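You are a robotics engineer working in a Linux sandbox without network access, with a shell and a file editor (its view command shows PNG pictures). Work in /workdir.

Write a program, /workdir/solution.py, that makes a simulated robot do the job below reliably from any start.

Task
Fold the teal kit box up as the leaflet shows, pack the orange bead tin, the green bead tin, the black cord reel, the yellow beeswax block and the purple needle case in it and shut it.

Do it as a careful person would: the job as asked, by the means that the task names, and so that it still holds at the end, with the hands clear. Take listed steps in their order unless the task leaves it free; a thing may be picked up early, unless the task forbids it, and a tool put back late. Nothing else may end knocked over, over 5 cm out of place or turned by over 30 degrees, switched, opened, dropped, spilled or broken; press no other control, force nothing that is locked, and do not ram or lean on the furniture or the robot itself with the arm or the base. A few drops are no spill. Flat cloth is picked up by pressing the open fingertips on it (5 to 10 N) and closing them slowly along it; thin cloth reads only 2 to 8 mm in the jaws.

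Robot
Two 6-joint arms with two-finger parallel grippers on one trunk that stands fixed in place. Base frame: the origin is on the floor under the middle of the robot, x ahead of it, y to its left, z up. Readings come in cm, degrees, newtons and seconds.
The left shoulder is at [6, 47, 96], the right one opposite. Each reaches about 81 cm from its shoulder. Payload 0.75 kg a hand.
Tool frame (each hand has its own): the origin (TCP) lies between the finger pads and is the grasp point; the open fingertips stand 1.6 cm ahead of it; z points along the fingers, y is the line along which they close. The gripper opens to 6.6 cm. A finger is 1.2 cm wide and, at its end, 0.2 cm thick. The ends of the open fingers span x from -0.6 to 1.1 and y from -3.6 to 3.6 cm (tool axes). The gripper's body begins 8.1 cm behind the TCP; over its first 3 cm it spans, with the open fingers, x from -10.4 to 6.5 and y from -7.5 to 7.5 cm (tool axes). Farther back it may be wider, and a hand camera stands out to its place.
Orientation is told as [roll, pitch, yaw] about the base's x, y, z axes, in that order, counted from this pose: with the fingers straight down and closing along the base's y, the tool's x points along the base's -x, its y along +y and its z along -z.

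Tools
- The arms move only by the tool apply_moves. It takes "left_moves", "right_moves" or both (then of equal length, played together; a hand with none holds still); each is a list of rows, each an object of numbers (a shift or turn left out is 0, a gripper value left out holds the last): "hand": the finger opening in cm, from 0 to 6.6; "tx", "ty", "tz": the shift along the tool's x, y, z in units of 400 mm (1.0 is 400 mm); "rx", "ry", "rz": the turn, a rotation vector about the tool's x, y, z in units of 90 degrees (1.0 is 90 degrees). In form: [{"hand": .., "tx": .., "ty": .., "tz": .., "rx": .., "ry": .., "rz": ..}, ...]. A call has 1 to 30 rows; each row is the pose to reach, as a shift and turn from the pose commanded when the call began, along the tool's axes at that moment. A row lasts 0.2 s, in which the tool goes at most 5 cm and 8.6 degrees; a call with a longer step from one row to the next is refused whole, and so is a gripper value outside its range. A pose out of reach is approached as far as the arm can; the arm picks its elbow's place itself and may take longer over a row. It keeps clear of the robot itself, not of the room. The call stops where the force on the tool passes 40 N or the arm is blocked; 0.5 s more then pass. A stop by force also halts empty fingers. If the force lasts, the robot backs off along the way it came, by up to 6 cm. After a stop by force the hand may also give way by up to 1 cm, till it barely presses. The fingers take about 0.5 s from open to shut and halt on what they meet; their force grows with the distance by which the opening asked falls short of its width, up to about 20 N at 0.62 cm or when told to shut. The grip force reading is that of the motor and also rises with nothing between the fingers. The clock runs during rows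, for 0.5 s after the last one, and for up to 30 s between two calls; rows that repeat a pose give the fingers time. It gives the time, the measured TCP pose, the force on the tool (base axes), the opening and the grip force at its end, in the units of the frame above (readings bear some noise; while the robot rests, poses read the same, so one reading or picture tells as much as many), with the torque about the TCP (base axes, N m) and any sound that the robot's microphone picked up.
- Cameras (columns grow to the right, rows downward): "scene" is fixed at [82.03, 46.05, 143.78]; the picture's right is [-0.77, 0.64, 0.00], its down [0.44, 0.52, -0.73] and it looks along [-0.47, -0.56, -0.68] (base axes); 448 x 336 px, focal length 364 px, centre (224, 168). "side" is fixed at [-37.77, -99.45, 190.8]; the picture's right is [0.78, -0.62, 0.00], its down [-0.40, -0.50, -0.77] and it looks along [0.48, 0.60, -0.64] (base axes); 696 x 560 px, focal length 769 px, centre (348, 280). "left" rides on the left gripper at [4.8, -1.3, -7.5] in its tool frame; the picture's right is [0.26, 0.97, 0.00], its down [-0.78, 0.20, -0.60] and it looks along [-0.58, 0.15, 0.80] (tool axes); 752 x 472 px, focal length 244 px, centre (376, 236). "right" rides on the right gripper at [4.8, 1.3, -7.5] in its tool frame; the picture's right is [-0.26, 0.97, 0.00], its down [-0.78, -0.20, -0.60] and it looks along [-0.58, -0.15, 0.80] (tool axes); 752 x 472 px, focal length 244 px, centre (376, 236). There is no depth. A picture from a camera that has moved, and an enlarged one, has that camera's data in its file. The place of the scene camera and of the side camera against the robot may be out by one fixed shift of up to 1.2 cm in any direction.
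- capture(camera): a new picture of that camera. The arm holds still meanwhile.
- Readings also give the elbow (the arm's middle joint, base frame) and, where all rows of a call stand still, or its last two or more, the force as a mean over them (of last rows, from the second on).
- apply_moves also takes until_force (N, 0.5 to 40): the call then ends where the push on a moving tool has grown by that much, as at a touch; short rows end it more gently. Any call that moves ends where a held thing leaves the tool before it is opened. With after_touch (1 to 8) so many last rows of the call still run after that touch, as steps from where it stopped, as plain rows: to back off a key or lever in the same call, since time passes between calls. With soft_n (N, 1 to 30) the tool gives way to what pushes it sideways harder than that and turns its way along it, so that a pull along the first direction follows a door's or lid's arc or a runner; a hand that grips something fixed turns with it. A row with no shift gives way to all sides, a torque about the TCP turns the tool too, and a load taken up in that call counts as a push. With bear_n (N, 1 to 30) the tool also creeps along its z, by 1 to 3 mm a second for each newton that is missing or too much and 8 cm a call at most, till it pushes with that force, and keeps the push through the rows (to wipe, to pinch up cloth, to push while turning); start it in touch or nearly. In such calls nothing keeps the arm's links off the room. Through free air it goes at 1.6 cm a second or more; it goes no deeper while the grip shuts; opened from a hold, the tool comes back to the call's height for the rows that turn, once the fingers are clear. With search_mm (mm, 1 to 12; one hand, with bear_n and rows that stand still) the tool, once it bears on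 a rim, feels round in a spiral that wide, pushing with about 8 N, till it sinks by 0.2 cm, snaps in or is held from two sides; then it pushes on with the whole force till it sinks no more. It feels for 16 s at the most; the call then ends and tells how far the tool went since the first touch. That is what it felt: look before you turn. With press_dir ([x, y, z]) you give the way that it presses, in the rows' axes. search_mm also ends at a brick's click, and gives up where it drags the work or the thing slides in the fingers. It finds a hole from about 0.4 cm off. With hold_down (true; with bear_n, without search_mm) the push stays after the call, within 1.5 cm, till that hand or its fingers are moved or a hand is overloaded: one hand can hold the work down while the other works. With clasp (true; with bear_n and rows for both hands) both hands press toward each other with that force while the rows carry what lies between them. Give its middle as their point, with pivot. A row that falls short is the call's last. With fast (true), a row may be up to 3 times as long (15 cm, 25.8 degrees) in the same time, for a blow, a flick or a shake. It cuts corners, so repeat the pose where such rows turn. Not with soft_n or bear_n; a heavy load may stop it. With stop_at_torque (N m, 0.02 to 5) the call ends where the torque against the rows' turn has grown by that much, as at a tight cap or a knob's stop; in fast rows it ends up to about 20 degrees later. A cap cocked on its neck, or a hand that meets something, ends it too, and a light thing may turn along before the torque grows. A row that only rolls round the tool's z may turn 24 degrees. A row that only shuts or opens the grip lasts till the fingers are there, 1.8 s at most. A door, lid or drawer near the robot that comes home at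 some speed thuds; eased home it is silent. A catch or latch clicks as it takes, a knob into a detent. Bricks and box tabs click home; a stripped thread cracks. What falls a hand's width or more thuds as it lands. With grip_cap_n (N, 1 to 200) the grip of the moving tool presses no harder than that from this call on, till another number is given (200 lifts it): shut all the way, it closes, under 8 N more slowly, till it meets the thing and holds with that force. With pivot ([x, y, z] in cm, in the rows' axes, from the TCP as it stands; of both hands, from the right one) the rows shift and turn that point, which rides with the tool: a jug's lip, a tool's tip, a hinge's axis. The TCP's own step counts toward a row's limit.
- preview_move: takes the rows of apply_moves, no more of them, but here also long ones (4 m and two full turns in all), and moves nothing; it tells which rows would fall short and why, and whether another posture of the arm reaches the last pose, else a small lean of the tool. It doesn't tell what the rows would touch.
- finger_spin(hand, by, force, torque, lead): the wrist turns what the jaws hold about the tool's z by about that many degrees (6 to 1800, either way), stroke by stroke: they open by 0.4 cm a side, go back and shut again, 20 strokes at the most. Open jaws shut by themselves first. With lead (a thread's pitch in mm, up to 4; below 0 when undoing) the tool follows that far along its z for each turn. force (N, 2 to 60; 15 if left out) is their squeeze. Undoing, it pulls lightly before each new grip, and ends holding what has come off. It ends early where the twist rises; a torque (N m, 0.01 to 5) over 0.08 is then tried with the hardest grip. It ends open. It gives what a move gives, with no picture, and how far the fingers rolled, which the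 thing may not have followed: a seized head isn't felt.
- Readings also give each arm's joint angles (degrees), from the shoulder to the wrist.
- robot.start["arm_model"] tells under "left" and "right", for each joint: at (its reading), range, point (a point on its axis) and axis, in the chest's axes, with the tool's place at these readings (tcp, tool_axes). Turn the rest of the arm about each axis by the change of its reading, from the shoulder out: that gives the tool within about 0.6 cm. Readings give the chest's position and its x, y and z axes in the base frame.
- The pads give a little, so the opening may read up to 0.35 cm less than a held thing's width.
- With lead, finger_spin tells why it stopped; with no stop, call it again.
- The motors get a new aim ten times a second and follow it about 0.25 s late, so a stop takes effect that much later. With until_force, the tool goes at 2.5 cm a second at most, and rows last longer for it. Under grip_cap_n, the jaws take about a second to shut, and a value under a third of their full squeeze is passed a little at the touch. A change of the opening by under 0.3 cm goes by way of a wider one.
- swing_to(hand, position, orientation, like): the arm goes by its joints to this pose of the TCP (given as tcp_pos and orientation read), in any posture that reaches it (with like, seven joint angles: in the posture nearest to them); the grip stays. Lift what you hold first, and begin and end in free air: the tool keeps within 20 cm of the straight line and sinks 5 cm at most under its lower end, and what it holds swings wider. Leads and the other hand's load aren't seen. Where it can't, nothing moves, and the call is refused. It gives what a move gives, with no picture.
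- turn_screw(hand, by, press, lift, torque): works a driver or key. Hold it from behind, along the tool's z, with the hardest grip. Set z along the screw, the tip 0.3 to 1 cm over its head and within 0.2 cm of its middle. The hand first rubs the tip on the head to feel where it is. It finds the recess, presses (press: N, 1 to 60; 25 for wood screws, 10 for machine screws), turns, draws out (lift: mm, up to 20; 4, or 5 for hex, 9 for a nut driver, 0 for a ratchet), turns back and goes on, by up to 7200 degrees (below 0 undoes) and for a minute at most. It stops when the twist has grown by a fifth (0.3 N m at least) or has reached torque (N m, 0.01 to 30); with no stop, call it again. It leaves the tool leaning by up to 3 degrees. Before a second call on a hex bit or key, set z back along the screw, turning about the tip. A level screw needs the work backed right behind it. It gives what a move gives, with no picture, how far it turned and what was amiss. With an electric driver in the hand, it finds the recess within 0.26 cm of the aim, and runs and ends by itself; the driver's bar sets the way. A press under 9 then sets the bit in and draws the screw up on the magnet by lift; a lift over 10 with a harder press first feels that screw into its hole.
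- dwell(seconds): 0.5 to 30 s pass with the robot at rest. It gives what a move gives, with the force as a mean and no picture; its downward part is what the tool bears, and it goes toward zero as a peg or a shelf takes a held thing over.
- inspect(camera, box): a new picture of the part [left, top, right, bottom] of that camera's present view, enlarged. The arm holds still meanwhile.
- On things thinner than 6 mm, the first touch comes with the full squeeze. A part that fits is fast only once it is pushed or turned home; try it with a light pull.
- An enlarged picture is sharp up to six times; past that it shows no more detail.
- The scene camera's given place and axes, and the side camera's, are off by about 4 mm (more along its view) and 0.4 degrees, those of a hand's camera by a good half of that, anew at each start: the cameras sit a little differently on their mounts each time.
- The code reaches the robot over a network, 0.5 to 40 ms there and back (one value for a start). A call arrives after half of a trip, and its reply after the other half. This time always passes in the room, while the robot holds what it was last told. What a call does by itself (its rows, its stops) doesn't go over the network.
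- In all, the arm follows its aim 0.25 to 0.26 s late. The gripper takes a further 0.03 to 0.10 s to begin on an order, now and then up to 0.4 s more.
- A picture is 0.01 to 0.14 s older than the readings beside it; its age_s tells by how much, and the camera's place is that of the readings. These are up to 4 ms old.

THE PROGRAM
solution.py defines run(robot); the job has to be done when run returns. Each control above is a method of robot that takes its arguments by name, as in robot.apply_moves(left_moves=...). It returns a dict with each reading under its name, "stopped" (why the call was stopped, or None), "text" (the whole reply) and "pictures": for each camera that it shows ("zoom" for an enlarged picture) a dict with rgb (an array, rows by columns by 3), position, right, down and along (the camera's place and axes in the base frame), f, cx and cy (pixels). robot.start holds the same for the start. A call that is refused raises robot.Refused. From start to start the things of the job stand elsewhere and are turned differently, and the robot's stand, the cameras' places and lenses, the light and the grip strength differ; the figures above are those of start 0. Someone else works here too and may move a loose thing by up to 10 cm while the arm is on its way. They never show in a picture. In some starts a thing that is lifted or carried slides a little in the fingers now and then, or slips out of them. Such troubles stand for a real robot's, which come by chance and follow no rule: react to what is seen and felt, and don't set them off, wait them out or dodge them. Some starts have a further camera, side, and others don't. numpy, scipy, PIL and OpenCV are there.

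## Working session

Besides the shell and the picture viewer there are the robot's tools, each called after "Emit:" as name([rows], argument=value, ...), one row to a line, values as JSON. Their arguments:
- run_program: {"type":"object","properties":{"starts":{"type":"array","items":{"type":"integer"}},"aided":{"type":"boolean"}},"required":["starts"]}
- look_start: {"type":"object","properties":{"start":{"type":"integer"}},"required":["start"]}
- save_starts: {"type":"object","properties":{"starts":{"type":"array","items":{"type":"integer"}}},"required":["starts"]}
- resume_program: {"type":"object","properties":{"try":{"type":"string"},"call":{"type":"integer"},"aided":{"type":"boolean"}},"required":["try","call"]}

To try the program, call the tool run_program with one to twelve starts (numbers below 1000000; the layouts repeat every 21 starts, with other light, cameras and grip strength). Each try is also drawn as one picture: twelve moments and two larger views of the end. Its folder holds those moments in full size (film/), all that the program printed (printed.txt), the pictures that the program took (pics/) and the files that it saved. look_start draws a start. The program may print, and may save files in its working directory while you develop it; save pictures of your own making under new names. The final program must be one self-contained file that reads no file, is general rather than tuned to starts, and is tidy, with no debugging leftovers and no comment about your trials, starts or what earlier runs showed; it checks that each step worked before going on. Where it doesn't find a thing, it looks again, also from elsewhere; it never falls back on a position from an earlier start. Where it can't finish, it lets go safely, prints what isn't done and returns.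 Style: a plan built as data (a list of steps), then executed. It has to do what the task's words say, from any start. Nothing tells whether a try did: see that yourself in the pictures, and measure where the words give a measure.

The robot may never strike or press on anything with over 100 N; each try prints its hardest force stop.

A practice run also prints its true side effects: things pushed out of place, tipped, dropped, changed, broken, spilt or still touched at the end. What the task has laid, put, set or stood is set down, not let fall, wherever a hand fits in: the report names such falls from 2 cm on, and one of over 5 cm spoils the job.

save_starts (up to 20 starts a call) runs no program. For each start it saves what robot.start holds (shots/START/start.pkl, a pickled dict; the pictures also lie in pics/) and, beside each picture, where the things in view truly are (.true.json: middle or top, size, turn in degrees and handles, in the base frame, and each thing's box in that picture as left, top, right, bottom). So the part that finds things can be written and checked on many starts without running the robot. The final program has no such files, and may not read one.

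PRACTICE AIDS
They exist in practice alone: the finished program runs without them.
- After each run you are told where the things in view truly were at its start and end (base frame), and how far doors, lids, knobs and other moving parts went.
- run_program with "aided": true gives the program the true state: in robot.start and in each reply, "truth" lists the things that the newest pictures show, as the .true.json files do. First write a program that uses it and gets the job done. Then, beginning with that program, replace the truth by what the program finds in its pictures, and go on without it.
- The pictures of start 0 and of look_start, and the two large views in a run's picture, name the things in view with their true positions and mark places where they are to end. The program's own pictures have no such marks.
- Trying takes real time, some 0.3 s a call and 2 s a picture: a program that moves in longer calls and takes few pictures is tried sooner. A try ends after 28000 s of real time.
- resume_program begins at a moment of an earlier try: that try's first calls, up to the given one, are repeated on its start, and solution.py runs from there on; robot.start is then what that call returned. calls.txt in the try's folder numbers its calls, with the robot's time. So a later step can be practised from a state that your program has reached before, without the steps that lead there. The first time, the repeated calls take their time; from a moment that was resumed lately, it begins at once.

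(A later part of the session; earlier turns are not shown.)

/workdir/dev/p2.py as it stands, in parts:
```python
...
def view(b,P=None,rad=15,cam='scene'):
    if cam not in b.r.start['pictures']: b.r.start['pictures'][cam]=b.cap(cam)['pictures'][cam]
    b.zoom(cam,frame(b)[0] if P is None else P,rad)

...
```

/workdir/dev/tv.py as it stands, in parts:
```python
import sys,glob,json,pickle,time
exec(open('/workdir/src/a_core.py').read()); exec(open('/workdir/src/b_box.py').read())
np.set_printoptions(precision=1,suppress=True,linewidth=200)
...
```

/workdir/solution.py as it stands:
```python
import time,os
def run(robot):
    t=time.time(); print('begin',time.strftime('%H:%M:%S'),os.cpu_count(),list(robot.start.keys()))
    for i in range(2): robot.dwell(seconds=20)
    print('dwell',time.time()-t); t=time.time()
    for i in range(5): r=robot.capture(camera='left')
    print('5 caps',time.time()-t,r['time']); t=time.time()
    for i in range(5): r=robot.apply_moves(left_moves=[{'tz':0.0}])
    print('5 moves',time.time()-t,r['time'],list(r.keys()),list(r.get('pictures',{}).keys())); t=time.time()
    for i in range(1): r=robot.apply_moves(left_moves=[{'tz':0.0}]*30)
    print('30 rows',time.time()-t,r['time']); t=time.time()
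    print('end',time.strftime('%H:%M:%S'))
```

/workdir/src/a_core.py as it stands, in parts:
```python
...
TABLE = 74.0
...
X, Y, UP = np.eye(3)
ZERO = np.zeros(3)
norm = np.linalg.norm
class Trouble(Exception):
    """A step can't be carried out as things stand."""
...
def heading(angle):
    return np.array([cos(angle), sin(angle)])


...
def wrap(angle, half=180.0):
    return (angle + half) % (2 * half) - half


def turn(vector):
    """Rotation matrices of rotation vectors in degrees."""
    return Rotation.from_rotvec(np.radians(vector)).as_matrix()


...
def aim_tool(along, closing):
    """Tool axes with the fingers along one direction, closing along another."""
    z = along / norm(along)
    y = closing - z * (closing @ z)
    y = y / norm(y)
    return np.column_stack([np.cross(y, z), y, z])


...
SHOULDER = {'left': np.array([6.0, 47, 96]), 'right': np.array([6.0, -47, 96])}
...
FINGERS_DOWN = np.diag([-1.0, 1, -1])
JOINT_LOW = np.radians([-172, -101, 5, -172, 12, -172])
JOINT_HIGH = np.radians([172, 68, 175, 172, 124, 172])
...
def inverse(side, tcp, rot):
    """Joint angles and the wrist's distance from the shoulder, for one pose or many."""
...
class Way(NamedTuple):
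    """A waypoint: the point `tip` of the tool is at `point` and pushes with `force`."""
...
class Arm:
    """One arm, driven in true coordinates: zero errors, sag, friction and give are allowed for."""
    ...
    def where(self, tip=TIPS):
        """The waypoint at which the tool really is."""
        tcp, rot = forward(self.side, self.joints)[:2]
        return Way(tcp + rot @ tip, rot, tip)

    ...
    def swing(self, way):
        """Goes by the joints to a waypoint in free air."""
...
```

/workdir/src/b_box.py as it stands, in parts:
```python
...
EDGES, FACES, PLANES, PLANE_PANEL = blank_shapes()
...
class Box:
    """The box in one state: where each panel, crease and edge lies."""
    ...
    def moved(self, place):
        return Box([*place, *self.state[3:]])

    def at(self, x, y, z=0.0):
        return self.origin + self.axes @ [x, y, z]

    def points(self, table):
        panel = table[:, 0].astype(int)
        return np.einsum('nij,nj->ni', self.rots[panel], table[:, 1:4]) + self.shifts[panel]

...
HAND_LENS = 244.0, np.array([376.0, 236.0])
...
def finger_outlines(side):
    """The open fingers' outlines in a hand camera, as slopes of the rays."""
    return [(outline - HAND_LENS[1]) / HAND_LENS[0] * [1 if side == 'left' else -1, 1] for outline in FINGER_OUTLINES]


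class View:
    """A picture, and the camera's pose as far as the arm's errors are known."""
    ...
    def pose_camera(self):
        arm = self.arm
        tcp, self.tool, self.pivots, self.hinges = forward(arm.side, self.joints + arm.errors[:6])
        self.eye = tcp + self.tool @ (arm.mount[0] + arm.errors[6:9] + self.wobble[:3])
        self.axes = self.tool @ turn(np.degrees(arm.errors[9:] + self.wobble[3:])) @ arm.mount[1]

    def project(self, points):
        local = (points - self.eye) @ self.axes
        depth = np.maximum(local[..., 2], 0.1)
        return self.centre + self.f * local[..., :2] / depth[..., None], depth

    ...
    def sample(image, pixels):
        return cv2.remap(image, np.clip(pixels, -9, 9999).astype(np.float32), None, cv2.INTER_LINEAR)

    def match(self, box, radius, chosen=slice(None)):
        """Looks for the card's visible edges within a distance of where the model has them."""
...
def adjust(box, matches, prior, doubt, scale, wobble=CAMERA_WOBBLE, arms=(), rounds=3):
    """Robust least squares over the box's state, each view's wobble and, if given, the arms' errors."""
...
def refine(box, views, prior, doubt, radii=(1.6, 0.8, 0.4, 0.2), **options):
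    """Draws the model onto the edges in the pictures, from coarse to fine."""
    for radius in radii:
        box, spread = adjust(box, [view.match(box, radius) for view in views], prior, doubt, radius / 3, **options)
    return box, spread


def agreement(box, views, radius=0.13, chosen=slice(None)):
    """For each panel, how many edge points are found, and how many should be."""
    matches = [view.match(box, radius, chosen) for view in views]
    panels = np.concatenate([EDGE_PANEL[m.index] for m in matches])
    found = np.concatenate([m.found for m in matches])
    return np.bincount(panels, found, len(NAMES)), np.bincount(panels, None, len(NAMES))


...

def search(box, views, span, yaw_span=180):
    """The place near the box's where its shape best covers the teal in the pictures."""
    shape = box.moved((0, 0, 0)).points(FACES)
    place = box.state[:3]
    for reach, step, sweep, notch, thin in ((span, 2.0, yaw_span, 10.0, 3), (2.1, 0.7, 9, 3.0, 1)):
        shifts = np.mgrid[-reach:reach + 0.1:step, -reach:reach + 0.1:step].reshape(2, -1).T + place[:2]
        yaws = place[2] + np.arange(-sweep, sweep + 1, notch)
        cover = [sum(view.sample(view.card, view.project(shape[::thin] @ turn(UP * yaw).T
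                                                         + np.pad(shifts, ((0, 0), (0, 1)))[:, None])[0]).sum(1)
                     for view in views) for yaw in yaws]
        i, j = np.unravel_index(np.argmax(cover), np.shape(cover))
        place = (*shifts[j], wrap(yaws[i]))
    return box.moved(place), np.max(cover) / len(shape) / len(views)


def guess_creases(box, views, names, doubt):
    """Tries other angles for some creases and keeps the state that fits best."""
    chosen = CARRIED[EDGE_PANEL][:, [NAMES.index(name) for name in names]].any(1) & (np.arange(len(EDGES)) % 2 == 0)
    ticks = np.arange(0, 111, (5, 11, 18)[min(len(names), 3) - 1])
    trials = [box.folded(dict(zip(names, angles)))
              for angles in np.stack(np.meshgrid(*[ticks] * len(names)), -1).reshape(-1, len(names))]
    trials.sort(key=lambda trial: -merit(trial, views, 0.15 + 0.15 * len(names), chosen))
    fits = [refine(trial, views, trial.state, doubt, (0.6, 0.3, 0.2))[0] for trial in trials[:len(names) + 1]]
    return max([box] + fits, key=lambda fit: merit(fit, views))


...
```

View /tmp/m.png

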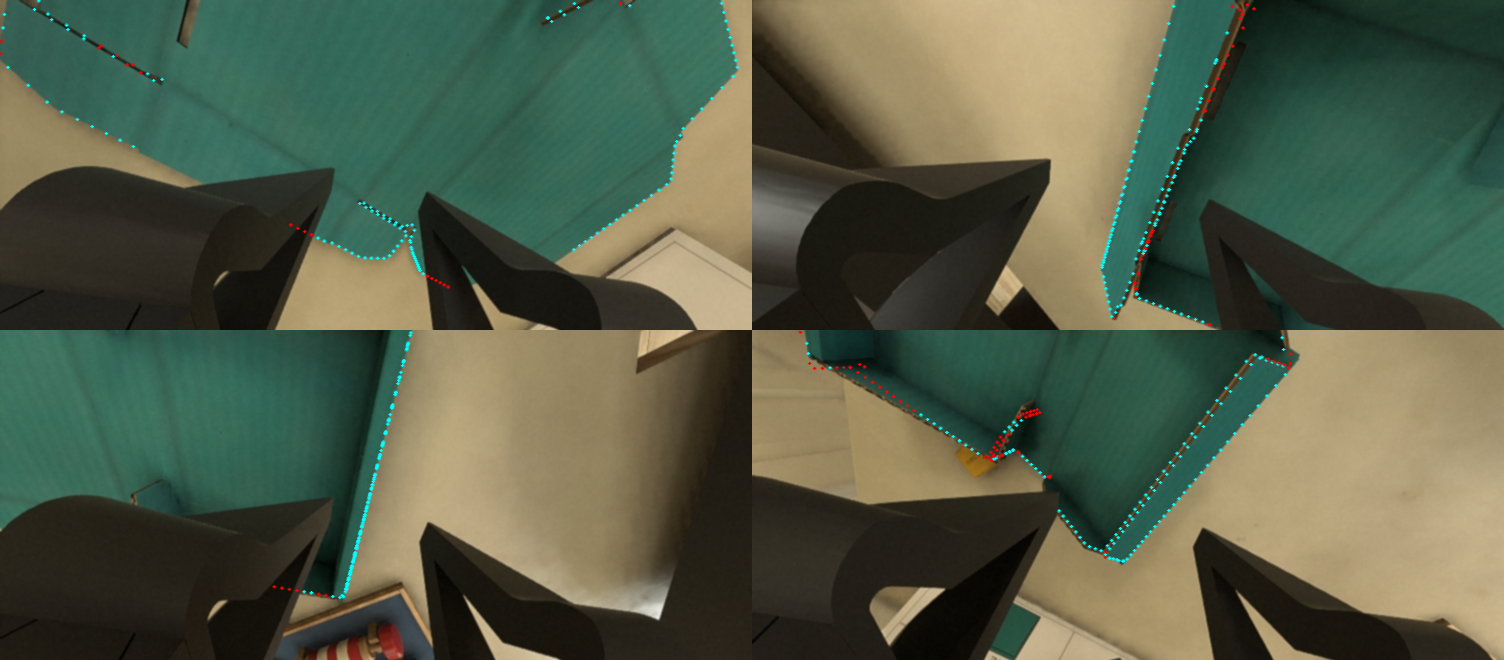

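```bash
cd /workdir/src; python3 - <<'E'
s=open('b_box.py').read()
old=s[s.index('def search('):s.index('def guess_creases')]
new='''def search(box, views, span, yaw_span=180, count=3):
    """Places near the box's where its shape best covers the teal in the pictures."""
    shape = box.moved((0, 0, 0)).points(FACES)

    def scan(points, middle, reach, step, yaws):
        shifts = np.mgrid[-reach:reach + 0.1:step, -reach:reach + 0.1:step, 0:1].reshape(3, -1).T + [*middle, 0]
        results = []
        for yaw in yaws:
            spots = points @ turn(UP * yaw).T + shifts[:, None]
            cover = sum(view.sample(view.card, view.project(spots)[0]).sum(1) for view in views)
            results.append((cover.max(), *shifts[cover.argmax(), :2], wrap(yaw)))
        return sorted(results, reverse=True)

    rough = []
    for _, *place in scan(shape[::3], box.state[:2], span, 2.0, box.state[2] + np.arange(-yaw_span, yaw_span + 1, 10.0)):
        if len(rough) < count and all(abs(wrap(place[2] - other[2])) > 25 for other in rough):
            rough.append(place)
    return [box.moved(scan(shape, place[:2], 2.1, 0.7, place[2] + np.arange(-9, 10, 3.0))[0][1:]) for place in rough]


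'''
open('b_box.py','w').write(s.replace(old,new))
E
cat > c_room.py <<'E'

# ---------------------------------------------------------------- the room

def block(xs, ys, zs):
    return [(x, y, z) for x in xs for y in ys for z in zs]


HAND_BODY = np.array(block((-2.7, 1.9), (-7.6, 0, 7.6), (-7.1, -9.9)) + block((4, 6.6), (-3.3, 3.3), (-6.8,))
                     + block((-11.9, -8), (-2.7, 2.7), (-9.2, -13.6)) + block((-4.3, 2.5), (-3, 3), (-16, -23)))
PLATFORM_EDGE, PLATFORM_TOP = 20.3, 83.3
MAP_CORNER, MAP_CELL, MAP_SHAPE = np.array([10.0, -40.0]), 0.25, (300, 440)


class Room:
    """What stands in the way of the hands and of the box."""

    def __init__(self):
        self.far_edge = 64.0
        self.to_clutter = np.full(MAP_SHAPE, 50.0)

    @staticmethod
    def lookup(image, points):
        cells = ((points[..., :2] - MAP_CORNER) / MAP_CELL + 0.5).astype(int)
        return image[np.clip(cells[..., 0], 0, MAP_SHAPE[0] - 1), np.clip(cells[..., 1], 0, MAP_SHAPE[1] - 1)]

    def leeway(self, side, tcp, rot):
        """How much room (about in cm) the arm has to spare in these poses, and its joint angles."""
        q, stretch = inverse(side, tcp, rot)
        body = tcp[..., None, :] + HAND_BODY @ np.swapaxes(rot, -1, -2)
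        x, height = body[..., 0], body[..., 2] - TABLE
        room = np.minimum.reduce([np.maximum(x - PLATFORM_EDGE, body[..., 2] - PLATFORM_TOP),
                                  self.far_edge + 0.3 * height - x,
                                  np.maximum(self.lookup(self.to_clutter, body), height - 9)]).min(-1)
        joints = np.degrees(np.minimum(q - JOINT_LOW, JOINT_HIGH - q)).min(-1) / 5
        return np.minimum.reduce([room, joints, 58.8 - stretch, stretch - 25]), q

    def path_leeway(self, side, ways, origin=ZERO, axes=np.eye(3)):
        """The least leeway along waypoints that are given in a frame, or in each of many frames."""
        tcp = origin[..., None, :] + np.array([way.tcp for way in ways]) @ np.swapaxes(axes, -1, -2)
        room, q = self.leeway(side, tcp, axes[..., None, :, :] @ np.array([way.rot for way in ways]))
        wraps = abs(np.diff(q, axis=-2)).max((-1, -2), initial=0) > 2.6
        return np.where(wraps, -20, room.min(-1))


# ---------------------------------------------------------------- looking

BEST_PIXEL = np.array([376.0, 120.0])


def clear_of_fingers(side, local):
    """Which points, given in a hand camera's axes, that camera can see."""
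    clear = np.zeros((472, 752), np.uint8)
    clear[8:-8, 8:-8] = 1
    cv2.fillPoly(clear, [np.int32(o * HAND_LENS[0] + HAND_LENS[1]) for o in finger_outlines(side)], 0)
    pixels = HAND_LENS[1] + HAND_LENS[0] * local[..., :2] / np.maximum(local[..., 2:], 0.1)
    pixels = np.clip(pixels, 0, [751, 471]).astype(int)
    return clear[pixels[..., 1], pixels[..., 0]] > 0


class Lookouts:
    """Poses from which a hand's camera is aimed at one of some spots, with room to spare."""

    def __init__(self, arm, room, spots, distances, slants, lowest=12):
        self.side = arm.side
        ray = arm.mount[1] @ [*(BEST_PIXEL - HAND_LENS[1]) / HAND_LENS[0], 1]
        upright = aim_tool(-UP, Y) @ aim_tool(ray, Y).T
        tilts = turn([slant * np.array([*heading(way), 0]) for slant in slants for way in range(0, 360, 45 if slant else 360)])
        rots = (tilts[:, None] @ turn(np.arange(0, 360, 30)[:, None] * UP) @ upright).reshape(-1, 3, 3)
        sights = rots @ ray / norm(ray)
        eyes = np.concatenate([spot - distance * sights for spot in spots for distance in distances])
        rots, sights = (np.concatenate([a] * len(spots) * len(distances)) for a in (rots, sights))
        tcps = eyes - rots @ arm.mount[0]
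        spare, joints = room.leeway(arm.side, tcps, rots)
        good = (spare > 2) & (tcps[:, 2] > TABLE + lowest + 3.3 * abs(rots[:, 2, 1]))
        if not good.any():
            raise Trouble(f'the {arm.side} hand has no place to look from')
        self.eyes, self.rots, self.sights, self.tcps, self.joints = (a[good] for a in (eyes, rots, sights, tcps, joints))
        self.axes = self.rots @ arm.mount[1]

    def sees(self, points):
        """The share of the points that each pose has in view."""
        return clear_of_fingers(self.side, (points - self.eyes[:, None]) @ self.axes).mean(1)

    def way(self, i):
        return Way(self.tcps[i], self.rots[i], ZERO)

E
cat > /workdir/dev/x1.py <<'E'
import time,pickle
PARK={'left':Way(np.array([28.,48,108]),FINGERS_DOWN,ZERO),'right':Way(np.array([30.,-46,108]),FINGERS_DOWN,ZERO)}
def run(robot):
    t0=time.time(); c0=time.process_time(); room=Room(); arms=[Arm(robot,s) for s in SHOULDER]; L,R=arms
    def shoot(arm): return View(robot.capture(camera=arm.side)['pictures'][arm.side],arm)
    flat=np.array([20,20,30]+[.01]*14); loose=np.array([2,2,2,.06,.06,.06])
    def locate(box,views,span,yaw):
        fits=[]
        for b in search(box,views,span,yaw):
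            b,_=refine(b,views,b.state,flat,(2.5,1.6,.8,.4,.2,.15),wobble=loose); fo,du=agreement(b,views)
            fits.append((fo.sum()-.4*du.sum(),fo.sum()/max(du.sum(),60),b,[v.match(b,.15) for v in views]))
            for v in views: v.wobble=np.zeros(6); v.pose_camera()
        return max(fits,key=lambda f:f[0])[1:]
    lo=Lookouts(L,room,[np.array([43,16,TABLE])],(48,),(0,15,25)); area=np.mgrid[22:65:4,-10:50:4,74:75].reshape(3,-1).T
    s=lo.sees(area)-.1*abs(lo.joints-L.joints).max(1); L.swing(lo.way(s.argmax())); v=shoot(L); sv=View(robot.capture(camera='scene')['pictures']['scene'])
    box=search(Box([42,18,0]+[0]*14),[v,sv],20); q,box,ms=max((locate(b,[v],4,0) for b in box),key=lambda r:r[0])
    print('first',box.state[:3].round(1),round(q,2))
    for arm,count,dist,sl in((L,7,(22,30),(0,20,35)),(R,7,(24,32,42),(0,20,35,50))):
        lo=Lookouts(arm,room,[box.at(x,y) for x,y in((0,5),(-9,-6),(9,-6),(-8,17),(8,17))],dist,sl); pts=box.points(EDGES[::12])
        worth=lo.sees(pts)*25/norm(lo.eyes-pts.mean(0),axis=1); worth/=worth.max(); ch=[]
        W=np.array([2,2,2,1.3,1.6,.6]); new=np.ones(len(worth))*2
        for k in range(count):
            i=(worth*new).argmax(); ch.append(i); new=np.minimum(new,norm((lo.joints-lo.joints[i])*W,axis=1))
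        ch.sort(key=lambda i:lo.joints[i,5]*(1 if arm.joints[5]<0 else -1)); out=[]
        for i in ch:
            arm.swing(lo.way(i)); v=shoot(arm); q,b,m=locate(box,[v],8,10); out.append('%.2f'%q)
            if q>.6: ms+=m
            d=np.degrees(arm.joints-arm.goal); out[-1]+=str(d.round(2).tolist())+str(arm.sliding.round().astype(int).tolist()) if 0 else ''
            LOG.append((arm.side,arm.goal,arm.joints,arm.sliding))
        print(arm.side,*out,arm.reply['time'])
        if arm is L: L.swing(PARK['left'])
    for sc in (3,1,.3,.08): box,_=adjust(box,ms,box.state,flat,sc,arms=arms)
    for a in arms: print(np.degrees(a.errors[:6]).round(2),a.errors[6:9].round(2))
    W=np.array([m.view.wobble for m in ms]); print(box.state[:3].round(2),W[:,:3].std().round(3),np.degrees(W[:,3:].std()).round(3))
    for spot in ((36,-8),(52,-8)):
        lo=Lookouts(R,room,[np.array([*spot,TABLE])],(32,),(0,15,25)); area=np.mgrid[-10:11:4,-18:19:4,0:1].reshape(3,-1).T+[*spot,TABLE]
        s=lo.sees(area)-.05*abs(lo.joints-R.joints).max(1); R.swing(lo.way(s.argmax())); shoot(R)
    pickle.dump(([a.errors for a in arms],box.state,LOG),open('cal.pkl','wb'))
    print(time.strftime('%H:%M:%S',time.gmtime(t0)),'real',round(time.time()-t0),'cpu',round(time.process_time()-c0))
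LOG=[]
E
cd /workdir; cat src/a_core.py src/b_box.py src/c_room.py dev/x1.py > solution.py; python3 -m py_compile solution.py
```

```text
(no output)
```

Emit:
run_program(starts=[0,4,7,8,13,18], aided=true)

```text
start 0: the program crashed; ended at 28 s after 25 calls; force stops 1, the hardest at 40 N; side effects: none; picture: runs/077_start0/film.png
truly, at the start (base frame, cm): teal kit box middle [37.9, 0.2, 74.1], turned 14.0 degrees; orange bead tin middle [43.3, -22.2, 75.0], turned -88.0 degrees; teal kit box inside top [37.8, 0.3, 74.3], turned 14.0 degrees; green bead tin middle [33.0, -22.5, 75.0], turned 96.0 degrees; black cord reel middle [53.1, -14.1, 75.1], turned 121.0 degrees; yellow beeswax block middle [50.8, -20.9, 74.9], turned -136.0 degrees; purple needle case middle [59.8, -14.3, 74.8], turned 33.0 degrees; teal kit box back wall middle [35.8, 8.5, 74.1], turned to -0.0 degrees (shut 90.0, open 0.0); teal kit box lid middle [33.8, 16.3, 74.1], turned to -0.0 degrees (shut 90.0, open 0.0); teal kit box left back ear middle [25.3, 5.7, 74.1], turned to 0.0 degrees (shut 90.0, open 0.0); teal kit box left lid wing middle [24.2, 14.1, 74.1], turned to 0.0 degrees (shut 90.0, open 0.0); teal kit box right back ear middle [46.2, 11.1, 74.1], turned to 0.0 degrees (shut 90.0, open 0.0); teal kit box left side middle [27.4, -2.5, 74.1], turned to 0.0 degrees (shut 90.0, open 0.0); teal kit box right lid wing middle [43.2, 19.0, 74.1], turned to 0.0 degrees (shut 90.0, open 0.0); teal kit box right side middle [48.4, 2.8, 74.1], turned to 0.0 degrees (shut 90.0, open 0.0); teal kit box lid flap middle [31.9, 23.6, 74.1], turned to 0.0 degrees (shut 90.0, open 0.0)
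truly, at the end (base frame, cm): teal kit box middle [37.9, 0.2, 74.1], turned 14.0 degrees; orange bead tin middle [43.3, -22.2, 75.0], turned -88.0 degrees; teal kit box inside top [37.8, 0.3, 74.3], turned 14.0 degrees; green bead tin middle [33.0, -22.5, 75.0], turned 96.0 degrees; black cord reel middle [53.1, -14.1, 75.1], turned 121.0 degrees; yellow beeswax block middle [50.8, -20.9, 74.9], turned -136.0 degrees; purple needle case middle [59.8, -14.3, 74.8], turned 33.0 degrees; teal kit box left side middle [27.4, -2.5, 74.1], turned to 0.0 degrees (shut 90.0, open 0.0); teal kit box left front ear middle [29.6, -11.0, 74.1], turned to -0.0 degrees (shut 90.0, open 0.0); teal kit box left back ear middle [25.3, 5.7, 74.1], turned to 0.0 degrees (shut 90.0, open 0.0); teal kit box front wall middle [40.0, -8.1, 74.1], turned to -0.0 degrees (shut 90.0, open 0.0); teal kit box wall top middle [40.6, -10.6, 74.1], turned to -0.0 degrees (shut 90.0, open 0.0); teal kit box inner wall middle [41.2, -12.9, 74.1], turned to -0.0 degrees (shut 90.0, open 0.0); teal kit box back wall middle [35.8, 8.5, 74.1], turned to -0.0 degrees (shut 90.0, open 0.0); teal kit box left lid wing middle [24.2, 14.1, 74.1], turned to 0.0 degrees (shut 90.0, open 0.0); teal kit box lid middle [33.8, 16.3, 74.1], turned to -0.0 degrees (shut 90.0, open 0.0)
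truly, parts that move: teal kit box back wall turns from 90 (shut) to 0 (open) degrees: -0 at the start, -0 to -0 on the way, -0 at the end; teal kit box lid turns from 90 (shut) to 0 (open) degrees: -0 at the start, -0 to -0 on the way, -0 at the end; teal kit box left back ear turns from 90 (shut) to 0 (open) degrees: 0 at the start, 0 to 0 on the way, 0 at the end; teal kit box left lid wing turns from 90 (shut) to 0 (open) degrees: 0 at the start, 0 to 0 on the way, 0 at the end; teal kit box right back ear turns from 90 (shut) to 0 (open) degrees: 0 at the start, 0 to 0 on the way, 0 at the end; teal kit box left side turns from 90 (shut) to 0 (open) degrees: 0 at the start, 0 to 0 on the way, 0 at the end; teal kit box right lid wing turns from 90 (shut) to 0 (open) degrees: 0 at the start, 0 to 0 on the way, 0 at the end; teal kit box right side turns from 90 (shut) to 0 (open) degrees: 0 at the start, 0 to 0 on the way, 0 at the end
first [36.7 -0.2 13.6] 0.98
left 0.83 0.86 0.89 0.71 0.84 0.79 0.89 15.8
Traceback (most recent call last):
  File "solution.py", line 748, in run
    arm.swing(lo.way(i)); v=shoot(arm); q,b,m=locate(box,[v],8,10); out.append('%.2f'%q)
    ~~~~~~~~~^^^^^^^^^^^
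  File "solution.py", line 232, in swing
    raise Trouble(stopped)
<run_path>.Trouble: stopped (right hand): the force on the tool passed its limit at 40 N (the readings are from after the stop) (hand on the robot's body); the commanded pose is now the measured one

start 4: the program ran to its end; ended at 42 s after 36 calls; force stops 0; side effects: none; picture: runs/077_start4/film.png
truly, at the start (base frame, cm): teal kit box middle [38.5, 36.5, 74.1], turned -134.0 degrees; orange bead tin middle [29.8, 1.4, 75.0], turned 157.0 degrees; teal kit box inside top [38.7, 36.4, 74.3], turned -134.0 degrees; green bead tin middle [28.3, 9.5, 75.0], turned -92.0 degrees; black cord reel middle [48.3, -4.1, 75.1], turned -46.0 degrees; yellow beeswax block middle [39.0, 2.6, 74.9], turned 6.0 degrees; purple needle case middle [55.3, -0.4, 74.8], turned -23.0 degrees; teal kit box right side middle [31.0, 28.8, 74.1], turned to 0.0 degrees (shut 90.0, open 0.0); teal kit box right back ear middle [37.1, 22.9, 74.1], turned to 0.0 degrees (shut 90.0, open 0.0); teal kit box back wall middle [44.7, 30.6, 74.1], turned to -0.0 degrees (shut 90.0, open 0.0); teal kit box right front ear middle [24.7, 34.9, 74.1], turned to -0.0 degrees (shut 90.0, open 0.0); teal kit box front wall middle [32.4, 42.5, 74.1], turned to -0.0 degrees (shut 90.0, open 0.0); teal kit box wall top middle [30.6, 44.2, 74.1], turned to -0.0 degrees (shut 90.0, open 0.0); teal kit box inner wall middle [28.8, 45.9, 74.1], turned to -0.0 degrees (shut 90.0, open 0.0); teal kit box right lid wing middle [43.8, 17.7, 74.1], turned to 0.0 degrees (shut 90.0, open 0.0); teal kit box lid middle [50.5, 24.9, 74.1], turned to -0.0 degrees (shut 90.0, open 0.0)
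truly, at the end (base frame, cm): teal kit box middle [38.5, 36.5, 74.1], turned -134.0 degrees; orange bead tin middle [29.8, 1.4, 75.0], turned 157.0 degrees; teal kit box inside top [38.7, 36.4, 74.3], turned -134.0 degrees; green bead tin middle [28.3, 9.5, 75.0], turned -92.0 degrees; black cord reel middle [48.3, -4.1, 75.1], turned -46.0 degrees; yellow beeswax block middle [39.0, 2.6, 74.9], turned 6.0 degrees; purple needle case middle [55.3, -0.4, 74.8], turned -23.0 degrees; teal kit box inner wall middle [28.8, 45.9, 74.1], turned to -0.0 degrees (shut 90.0, open 0.0); teal kit box wall top middle [30.6, 44.2, 74.1], turned to -0.0 degrees (shut 90.0, open 0.0); teal kit box front wall middle [32.4, 42.5, 74.1], turned to -0.0 degrees (shut 90.0, open 0.0); teal kit box left front ear middle [39.7, 50.4, 74.1], turned to -0.0 degrees (shut 90.0, open 0.0); teal kit box right front ear middle [24.7, 34.9, 74.1], turned to -0.0 degrees (shut 90.0, open 0.0); red warp roller middle [47.6, 59.0, 77.0], turned -90.0 degrees; teal kit box left side middle [46.1, 44.3, 74.1], turned to 0.0 degrees (shut 90.0, open 0.0); teal kit box right side middle [31.0, 28.8, 74.1], turned to 0.0 degrees (shut 90.0, open 0.0); green cloth roller middle [47.6, 66.2, 77.0], turned -90.0 degrees
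truly, parts that move: teal kit box right side turns from 90 (shut) to 0 (open) degrees: 0 at the start, 0 to 0 on the way, 0 at the end; teal kit box right back ear turns from 90 (shut) to 0 (open) degrees: 0 at the start, 0 to 0 on the way, 0 at the end; teal kit box back wall turns from 90 (shut) to 0 (open) degrees: -0 at the start, -0 to -0 on the way, -0 at the end; teal kit box right front ear turns from 90 (shut) to 0 (open) degrees: -0 at the start, -0 to -0 on the way, -0 at the end; teal kit box front wall turns from 90 (shut) to 0 (open) degrees: -0 at the start, -0 to -0 on the way, -0 at the end; teal kit box wall top turns from 90 (shut) to 0 (open) degrees: -0 at the start, -0 to -0 on the way, -0 at the end; teal kit box inner wall turns from 90 (shut) to 0 (open) degrees: -0 at the start, -0 to -0 on the way, -0 at the end; teal kit box right lid wing turns from 90 (shut) to 0 (open) degrees: 0 at the start, 0 to 0 on the way, 0 at the end
first [  38.4   37.2 -135.9] 0.91
left 0.85 0.78 0.77 0.75 0.74 0.76 0.83 15.8
right 0.82 0.86 0.87 0.84 0.78 0.81 0.69 38.4
[-0.24 -0.08  0.1   1.12 -1.06 -1.71] [ 0.11 -0.15 -0.09]
[ 0.83  0.03 -0.17 -1.36 -1.98  0.06] [ 0.31  0.37 -0.27]
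[  38.77   36.85 -133.96] 0.015 0.045
00:00:42 real 37 cpu 2

start 7: the program ran to its end; ended at 39 s after 36 calls; force stops 0; side effects: none; picture: runs/077_start7/film.png
truly, at the start (base frame, cm): teal kit box middle [50.3, 28.5, 74.1], turned 75.0 degrees; orange bead tin middle [44.3, 11.1, 75.0], turned -147.0 degrees; teal kit box inside top [50.2, 28.5, 74.3], turned 75.0 degrees; green bead tin middle [57.3, -2.7, 75.0], turned 27.0 degrees; black cord reel middle [39.3, 1.5, 75.1], turned -9.0 degrees; yellow beeswax block middle [42.0, -4.3, 74.9], turned -70.0 degrees; purple needle case middle [29.5, 1.0, 74.8], turned -76.0 degrees; teal kit box left lid wing middle [31.5, 23.4, 74.1], turned to 0.0 degrees (shut 90.0, open 0.0); teal kit box left back ear middle [39.3, 20.2, 74.1], turned to 0.0 degrees (shut 90.0, open 0.0); teal kit box lid middle [34.2, 32.8, 74.1], turned to 0.0 degrees (shut 90.0, open 0.0); teal kit box back wall middle [42.0, 30.7, 74.1], turned to -0.0 degrees (shut 90.0, open 0.0); teal kit box lid flap middle [26.9, 34.7, 74.1], turned to 0.0 degrees (shut 90.0, open 0.0); teal kit box left side middle [47.6, 18.0, 74.1], turned to 0.0 degrees (shut 90.0, open 0.0); teal kit box right lid wing middle [36.5, 42.3, 74.1], turned to 0.0 degrees (shut 90.0, open 0.0); teal kit box right back ear middle [44.9, 41.1, 74.1], turned to 0.0 degrees (shut 90.0, open 0.0); teal kit box right side middle [53.1, 39.0, 74.1], turned to 0.0 degrees (shut 90.0, open 0.0)
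truly, at the end (base frame, cm): teal kit box middle [50.3, 28.5, 74.1], turned 75.0 degrees; orange bead tin middle [44.3, 11.1, 75.0], turned -147.0 degrees; teal kit box inside top [50.2, 28.5, 74.3], turned 75.0 degrees; green bead tin middle [57.3, -2.7, 75.0], turned 27.0 degrees; black cord reel middle [39.3, 1.5, 75.1], turned -9.0 degrees; yellow beeswax block middle [42.0, -4.3, 74.9], turned -70.0 degrees; purple needle case middle [29.5, 1.0, 74.8], turned -76.0 degrees; teal kit box left side middle [47.6, 18.0, 74.1], turned to 0.0 degrees (shut 90.0, open 0.0); teal kit box left back ear middle [39.3, 20.2, 74.1], turned to 0.0 degrees (shut 90.0, open 0.0); teal kit box left front ear middle [56.0, 15.8, 74.1], turned to 0.0 degrees (shut 90.0, open 0.0); teal kit box right lid wing middle [36.5, 42.3, 74.1], turned to 0.0 degrees (shut 90.0, open 0.0); teal kit box lid flap middle [26.9, 34.7, 74.1], turned to 0.0 degrees (shut 90.0, open 0.0); teal kit box left lid wing middle [31.5, 23.4, 74.1], turned to 0.0 degrees (shut 90.0, open 0.0); teal kit box lid middle [34.2, 32.8, 74.1], turned to 0.0 degrees (shut 90.0, open 0.0); teal kit box right back ear middle [44.9, 41.1, 74.1], turned to 0.0 degrees (shut 90.0, open 0.0); red warp roller middle [52.6, 54.0, 77.0], turned -90.0 degrees
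truly, parts that move: teal kit box left lid wing turns from 90 (shut) to 0 (open) degrees: 0 at the start, 0 to 0 on the way, 0 at the end; teal kit box left back ear turns from 90 (shut) to 0 (open) degrees: 0 at the start, 0 to 0 on the way, 0 at the end; teal kit box lid turns from 90 (shut) to 0 (open) degrees: 0 at the start, 0 to 0 on the way, 0 at the end; teal kit box back wall turns from 90 (shut) to 0 (open) degrees: -0 at the start, -0 to -0 on the way, -0 at the end; teal kit box lid flap turns from 90 (shut) to 0 (open) degrees: 0 at the start, 0 to 0 on the way, 0 at the end; teal kit box left side turns from 90 (shut) to 0 (open) degrees: 0 at the start, 0 to 0 on the way, 0 at the end; teal kit box right lid wing turns from 90 (shut) to 0 (open) degrees: 0 at the start, 0 to 0 on the way, 0 at the end; teal kit box right back ear turns from 90 (shut) to 0 (open) degrees: 0 at the start, 0 to 0 on the way, 0 at the end
first [49.8 28.6 77.6] 0.87
left 0.73 0.78 0.69 0.69 0.82 0.77 0.82 15.8
right 0.84 0.78 0.79 0.80 0.80 0.80 0.77 35.7
[ 0.9   0.29 -0.44 -1.47  3.65  1.76] [-0.39 -0.01 -0.  ]
[ 0.62 -0.03  0.43 -1.39  0.93 -0.95] [ 0.06  0.01 -0.36]
[49.48 28.61 75.56] 0.015 0.076
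00:00:21 real 37 cpu 2

start 8: the program ran to its end; ended at 40 s after 36 calls; force stops 0; side effects: none; picture: runs/077_start8/film.png
truly, at the start (base frame, cm): teal kit box middle [44.7, 16.6, 74.1], turned -168.0 degrees; orange bead tin middle [41.9, -20.4, 75.0], turned -39.0 degrees; teal kit box inside top [44.7, 16.4, 74.3], turned -168.0 degrees; green bead tin middle [35.8, -13.6, 75.0], turned 60.0 degrees; black cord reel middle [48.5, -15.3, 75.1], turned 62.0 degrees; yellow beeswax block middle [28.3, -16.6, 74.9], turned 92.0 degrees; purple needle case middle [55.7, -14.9, 74.8], turned -139.0 degrees; teal kit box right lid wing middle [38.8, -2.1, 74.1], turned to 0.0 degrees (shut 90.0, open 0.0); teal kit box lid flap middle [49.9, -7.1, 74.1], turned to 0.0 degrees (shut 90.0, open 0.0); teal kit box right back ear middle [36.0, 5.9, 74.1], turned to 0.0 degrees (shut 90.0, open 0.0); teal kit box right side middle [34.1, 14.2, 74.1], turned to 0.0 degrees (shut 90.0, open 0.0); teal kit box lid middle [48.3, 0.3, 74.1], turned to 0.0 degrees (shut 90.0, open 0.0); teal kit box right front ear middle [32.3, 22.8, 74.1], turned to -0.0 degrees (shut 90.0, open 0.0); teal kit box back wall middle [46.5, 8.2, 74.1], turned to -0.0 degrees (shut 90.0, open 0.0); teal kit box front wall middle [42.8, 24.9, 74.1], turned to -0.0 degrees (shut 90.0, open 0.0); teal kit box left lid wing middle [57.9, 2.2, 74.1], turned to 0.0 degrees (shut 90.0, open 0.0)
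truly, at the end (base frame, cm): teal kit box middle [44.7, 16.6, 74.1], turned -168.0 degrees; orange bead tin middle [41.9, -20.4, 75.0], turned -39.0 degrees; teal kit box inside top [44.7, 16.4, 74.3], turned -168.0 degrees; green bead tin middle [35.8, -13.6, 75.0], turned 60.0 degrees; black cord reel middle [48.5, -15.3, 75.1], turned 62.0 degrees; yellow beeswax block middle [28.3, -16.6, 74.9], turned 92.0 degrees; purple needle case middle [55.7, -14.9, 74.8], turned -139.0 degrees; teal kit box right lid wing middle [38.8, -2.1, 74.1], turned to 0.0 degrees (shut 90.0, open 0.0); teal kit box lid flap middle [49.9, -7.1, 74.1], turned to 0.0 degrees (shut 90.0, open 0.0); teal kit box lid middle [48.3, 0.3, 74.1], turned to 0.0 degrees (shut 90.0, open 0.0); teal kit box right back ear middle [36.0, 5.9, 74.1], turned to 0.0 degrees (shut 90.0, open 0.0); teal kit box back wall middle [46.5, 8.2, 74.1], turned to -0.0 degrees (shut 90.0, open 0.0); teal kit box left lid wing middle [57.9, 2.2, 74.1], turned to 0.0 degrees (shut 90.0, open 0.0); teal kit box right side middle [34.1, 14.2, 74.1], turned to 0.0 degrees (shut 90.0, open 0.0); teal kit box left back ear middle [57.1, 10.6, 74.1], turned to 0.0 degrees (shut 90.0, open 0.0); teal kit box right front ear middle [32.3, 22.8, 74.1], turned to -0.0 degrees (shut 90.0, open 0.0)
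truly, parts that move: teal kit box right lid wing turns from 90 (shut) to 0 (open) degrees: 0 at the start, 0 to 0 on the way, 0 at the end; teal kit box lid flap turns from 90 (shut) to 0 (open) degrees: 0 at the start, 0 to 0 on the way, 0 at the end; teal kit box right back ear turns from 90 (shut) to 0 (open) degrees: 0 at the start, 0 to 0 on the way, 0 at the end; teal kit box right side turns from 90 (shut) to 0 (open) degrees: 0 at the start, 0 to 0 on the way, 0 at the end; teal kit box lid turns from 90 (shut) to 0 (open) degrees: 0 at the start, 0 to 0 on the way, 0 at the end; teal kit box right front ear turns from 90 (shut) to 0 (open) degrees: -0 at the start, -0 to -0 on the way, -0 at the end; teal kit box back wall turns from 90 (shut) to 0 (open) degrees: -0 at the start, -0 to -0 on the way, -0 at the end; teal kit box front wall turns from 90 (shut) to 0 (open) degrees: -0 at the start, -0 to -0 on the way, -0 at the end
first [  45.2   17.1 -166.4] 0.88
left 0.80 0.77 0.84 0.79 0.86 0.85 0.77 16.2
right 0.78 0.76 0.89 0.77 0.82 0.79 0.78 36.8
[-0.9   0.46 -0.66  2.53 -0.36  1.1 ] [ 0.13  0.07 -0.33]
[ 0.46  0.18 -0.26 -1.38 -1.   -0.03] [-0.07  0.04  0.38]
[  45.16   16.76 -167.6 ] 0.012 0.029
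00:00:22 real 40 cpu 2

start 13: the program crashed; ended at 6 s after 8 calls; force stops 0; side effects: none; picture: runs/077_start13/film.png
truly, at the start (base frame, cm): teal kit box middle [29.0, 26.6, 74.1], turned -111.0 degrees; orange bead tin middle [30.7, 2.8, 75.0], turned -114.0 degrees; teal kit box inside top [29.2, 26.5, 74.3], turned -111.0 degrees; green bead tin middle [37.9, 1.5, 75.0], turned 101.0 degrees; black cord reel middle [54.2, 1.9, 75.1], turned 154.0 degrees; yellow beeswax block middle [34.3, -5.1, 74.9], turned -125.0 degrees; purple needle case middle [26.8, 8.4, 74.8], turned -6.0 degrees; teal kit box right back ear middle [33.1, 13.4, 74.1], turned to 0.0 degrees (shut 90.0, open 0.0); teal kit box right lid wing middle [41.3, 11.4, 74.1], turned to 0.0 degrees (shut 90.0, open 0.0); teal kit box right side middle [25.1, 16.5, 74.1], turned to 0.0 degrees (shut 90.0, open 0.0); teal kit box right front ear middle [16.9, 19.6, 74.1], turned to -0.0 degrees (shut 90.0, open 0.0); teal kit box back wall middle [37.0, 23.5, 74.1], turned to -0.0 degrees (shut 90.0, open 0.0); teal kit box left side middle [32.9, 36.7, 74.1], turned to 0.0 degrees (shut 90.0, open 0.0); teal kit box lid middle [44.5, 20.6, 74.1], turned to -0.0 degrees (shut 90.0, open 0.0); teal kit box left front ear middle [24.7, 39.8, 74.1], turned to -0.0 degrees (shut 90.0, open 0.0); teal kit box front wall middle [21.0, 29.6, 74.1], turned to -0.0 degrees (shut 90.0, open 0.0)
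truly, at the end (base frame, cm): teal kit box middle [29.0, 26.6, 74.1], turned -111.0 degrees; orange bead tin middle [30.7, 2.8, 75.0], turned -114.0 degrees; teal kit box inside top [29.2, 26.5, 74.3], turned -111.0 degrees; green bead tin middle [37.9, 1.5, 75.0], turned 101.0 degrees; black cord reel middle [54.2, 1.9, 75.1], turned 154.0 degrees; yellow beeswax block middle [34.3, -5.1, 74.9], turned -125.0 degrees; purple needle case middle [26.8, 8.4, 74.8], turned -6.0 degrees; teal kit box right front ear middle [16.9, 19.6, 74.1], turned to -0.0 degrees (shut 90.0, open 0.0); teal kit box right side middle [25.1, 16.5, 74.1], turned to 0.0 degrees (shut 90.0, open 0.0); teal kit box front wall middle [21.0, 29.6, 74.1], turned to -0.0 degrees (shut 90.0, open 0.0); teal kit box wall top middle [18.7, 30.5, 74.1], turned to -0.0 degrees (shut 90.0, open 0.0); teal kit box inner wall middle [16.4, 31.4, 74.1], turned to -0.0 degrees (shut 90.0, open 0.0); teal kit box right back ear middle [33.1, 13.4, 74.1], turned to 0.0 degrees (shut 90.0, open 0.0); teal kit box back wall middle [37.0, 23.5, 74.1], turned to -0.0 degrees (shut 90.0, open 0.0); teal kit box left front ear middle [24.7, 39.8, 74.1], turned to -0.0 degrees (shut 90.0, open 0.0); teal kit box left side middle [32.9, 36.7, 74.1], turned to 0.0 degrees (shut 90.0, open 0.0)
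truly, parts that move: teal kit box right back ear turns from 90 (shut) to 0 (open) degrees: 0 at the start, 0 to 0 on the way, 0 at the end; teal kit box right lid wing turns from 90 (shut) to 0 (open) degrees: 0 at the start, 0 to 0 on the way, 0 at the end; teal kit box right side turns from 90 (shut) to 0 (open) degrees: 0 at the start, 0 to 0 on the way, 0 at the end; teal kit box right front ear turns from 90 (shut) to 0 (open) degrees: -0 at the start, -0 to -0 on the way, -0 at the end; teal kit box back wall turns from 90 (shut) to 0 (open) degrees: -0 at the start, -0 to -0 on the way, -0 at the end; teal kit box left side turns from 90 (shut) to 0 (open) degrees: 0 at the start, 0 to 0 on the way, 0 at the end; teal kit box lid turns from 90 (shut) to 0 (open) degrees: -0 at the start, -0 to -0 on the way, -0 at the end; teal kit box left front ear turns from 90 (shut) to 0 (open) degrees: -0 at the start, -0 to -0 on the way, -0 at the end
first [  29.1   26.2 -110.9] 0.87
Traceback (most recent call last):
  File "solution.py", line 224, in swing
    stopped = self.call('swing_to', hand=self.side, position=order.point.tolist(),
  File "solution.py", line 213, in call
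    self.reply = getattr(self.robot, name)(**arguments)
                 ~~~~~~~~~~~~~~~~~~~~~~~~~^^^^^^^^^^^^^
Refused: it found no way there; nothing moved

During handling of the above exception, another exception occurred:

Traceback (most recent call last):
  File "solution.py", line 748, in run
    arm.swing(lo.way(i)); v=shoot(arm); q,b,m=locate(box,[v],8,10); out.append('%.2f'%q)
    ~~~~~~~~~^^^^^^^^^^^
  File "solution.py", line 228, in swing
    raise Trouble(f'the {self.side} arm finds no way: {refusal}')
<run_path>.Trouble: the left arm finds no way: it found no way there; nothing moved

start 18: the program ran to its end; ended at 41 s after 36 calls; force stops 0; side effects: none; picture: runs/077_start18/film.png
truly, at the start (base frame, cm): teal kit box middle [44.6, 14.9, 74.1], turned -7.0 degrees; orange bead tin middle [31.3, -3.2, 75.0], turned 176.0 degrees; teal kit box inside top [44.6, 15.1, 74.3], turned -7.0 degrees; green bead tin middle [39.4, -6.4, 75.0], turned 30.0 degrees; black cord reel middle [47.3, -6.3, 75.1], turned 4.0 degrees; yellow beeswax block middle [61.9, 6.4, 74.9], turned 150.0 degrees; purple needle case middle [54.3, -7.3, 74.8], turned -5.0 degrees; teal kit box left side middle [33.9, 16.3, 74.1], turned to 0.0 degrees (shut 90.0, open 0.0); teal kit box left back ear middle [34.9, 24.7, 74.1], turned to 0.0 degrees (shut 90.0, open 0.0); teal kit box back wall middle [45.7, 23.5, 74.1], turned to -0.0 degrees (shut 90.0, open 0.0); teal kit box left front ear middle [32.8, 7.6, 74.1], turned to -0.0 degrees (shut 90.0, open 0.0); teal kit box front wall middle [43.5, 6.4, 74.1], turned to -0.0 degrees (shut 90.0, open 0.0); teal kit box wall top middle [43.2, 4.0, 74.1], turned to 0.0 degrees (shut 90.0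, open 0.0); teal kit box left lid wing middle [37.0, 32.9, 74.1], turned to 0.0 degrees (shut 90.0, open 0.0); teal kit box lid middle [46.7, 31.4, 74.1], turned to 0.0 degrees (shut 90.0, open 0.0); teal kit box inner wall middle [42.9, 1.5, 74.1], turned to 0.0 degrees (shut 90.0, open 0.0)
truly, at the end (base frame, cm): teal kit box middle [44.6, 14.9, 74.1], turned -7.0 degrees; orange bead tin middle [31.3, -3.2, 75.0], turned 176.0 degrees; teal kit box inside top [44.6, 15.1, 74.3], turned -7.0 degrees; green bead tin middle [39.4, -6.4, 75.0], turned 30.0 degrees; black cord reel middle [47.3, -6.3, 75.1], turned 4.0 degrees; yellow beeswax block middle [61.9, 6.4, 74.9], turned 150.0 degrees; purple needle case middle [54.3, -7.3, 74.8], turned -5.0 degrees; teal kit box inner wall middle [42.9, 1.5, 74.1], turned to 0.0 degrees (shut 90.0, open 0.0); teal kit box wall top middle [43.2, 4.0, 74.1], turned to 0.0 degrees (shut 90.0, open 0.0); teal kit box front wall middle [43.5, 6.4, 74.1], turned to -0.0 degrees (shut 90.0, open 0.0); teal kit box left front ear middle [32.8, 7.6, 74.1], turned to -0.0 degrees (shut 90.0, open 0.0); teal kit box right front ear middle [54.2, 4.9, 74.1], turned to -0.0 degrees (shut 90.0, open 0.0); teal kit box left side middle [33.9, 16.3, 74.1], turned to 0.0 degrees (shut 90.0, open 0.0); teal kit box right side middle [55.3, 13.6, 74.1], turned to 0.0 degrees (shut 90.0, open 0.0); teal kit box back wall middle [45.7, 23.5, 74.1], turned to -0.0 degrees (shut 90.0, open 0.0); red warp roller middle [47.6, 54.0, 77.0], turned -90.0 degrees
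truly, parts that move: teal kit box left side turns from 90 (shut) to 0 (open) degrees: 0 at the start, 0 to 0 on the way, 0 at the end; teal kit box left back ear turns from 90 (shut) to 0 (open) degrees: 0 at the start, 0 to 0 on the way, 0 at the end; teal kit box back wall turns from 90 (shut) to 0 (open) degrees: -0 at the start, -0 to -0 on the way, -0 at the end; teal kit box left front ear turns from 90 (shut) to 0 (open) degrees: -0 at the start, -0 to -0 on the way, -0 at the end; teal kit box front wall turns from 90 (shut) to 0 (open) degrees: -0 at the start, -0 to -0 on the way, -0 at the end; teal kit box wall top turns from 90 (shut) to 0 (open) degrees: 0 at the start, 0 to 0 on the way, 0 at the end; teal kit box left lid wing turns from 90 (shut) to 0 (open) degrees: 0 at the start, 0 to 0 on the way, 0 at the end; teal kit box lid turns from 90 (shut) to 0 (open) degrees: 0 at the start, 0 to 0 on the way, 0 at the end
first [44.8 14.4 -7.2] 0.87
left 0.84 0.83 0.85 0.84 0.82 0.77 0.73 16.6
right 0.76 0.87 0.83 0.78 0.77 0.84 0.87 37.3
[ 0.94 -0.12 -0.26 -2.73  0.25  0.02] [ 0.22  0.07 -0.1 ]
[ 0.91  0.28 -0.32 -3.03 -0.16 -1.2 ] [-0.07 -0.04 -0.09]
[44.71 14.72 -6.85] 0.015 0.043
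00:00:22 real 38 cpu 2
```

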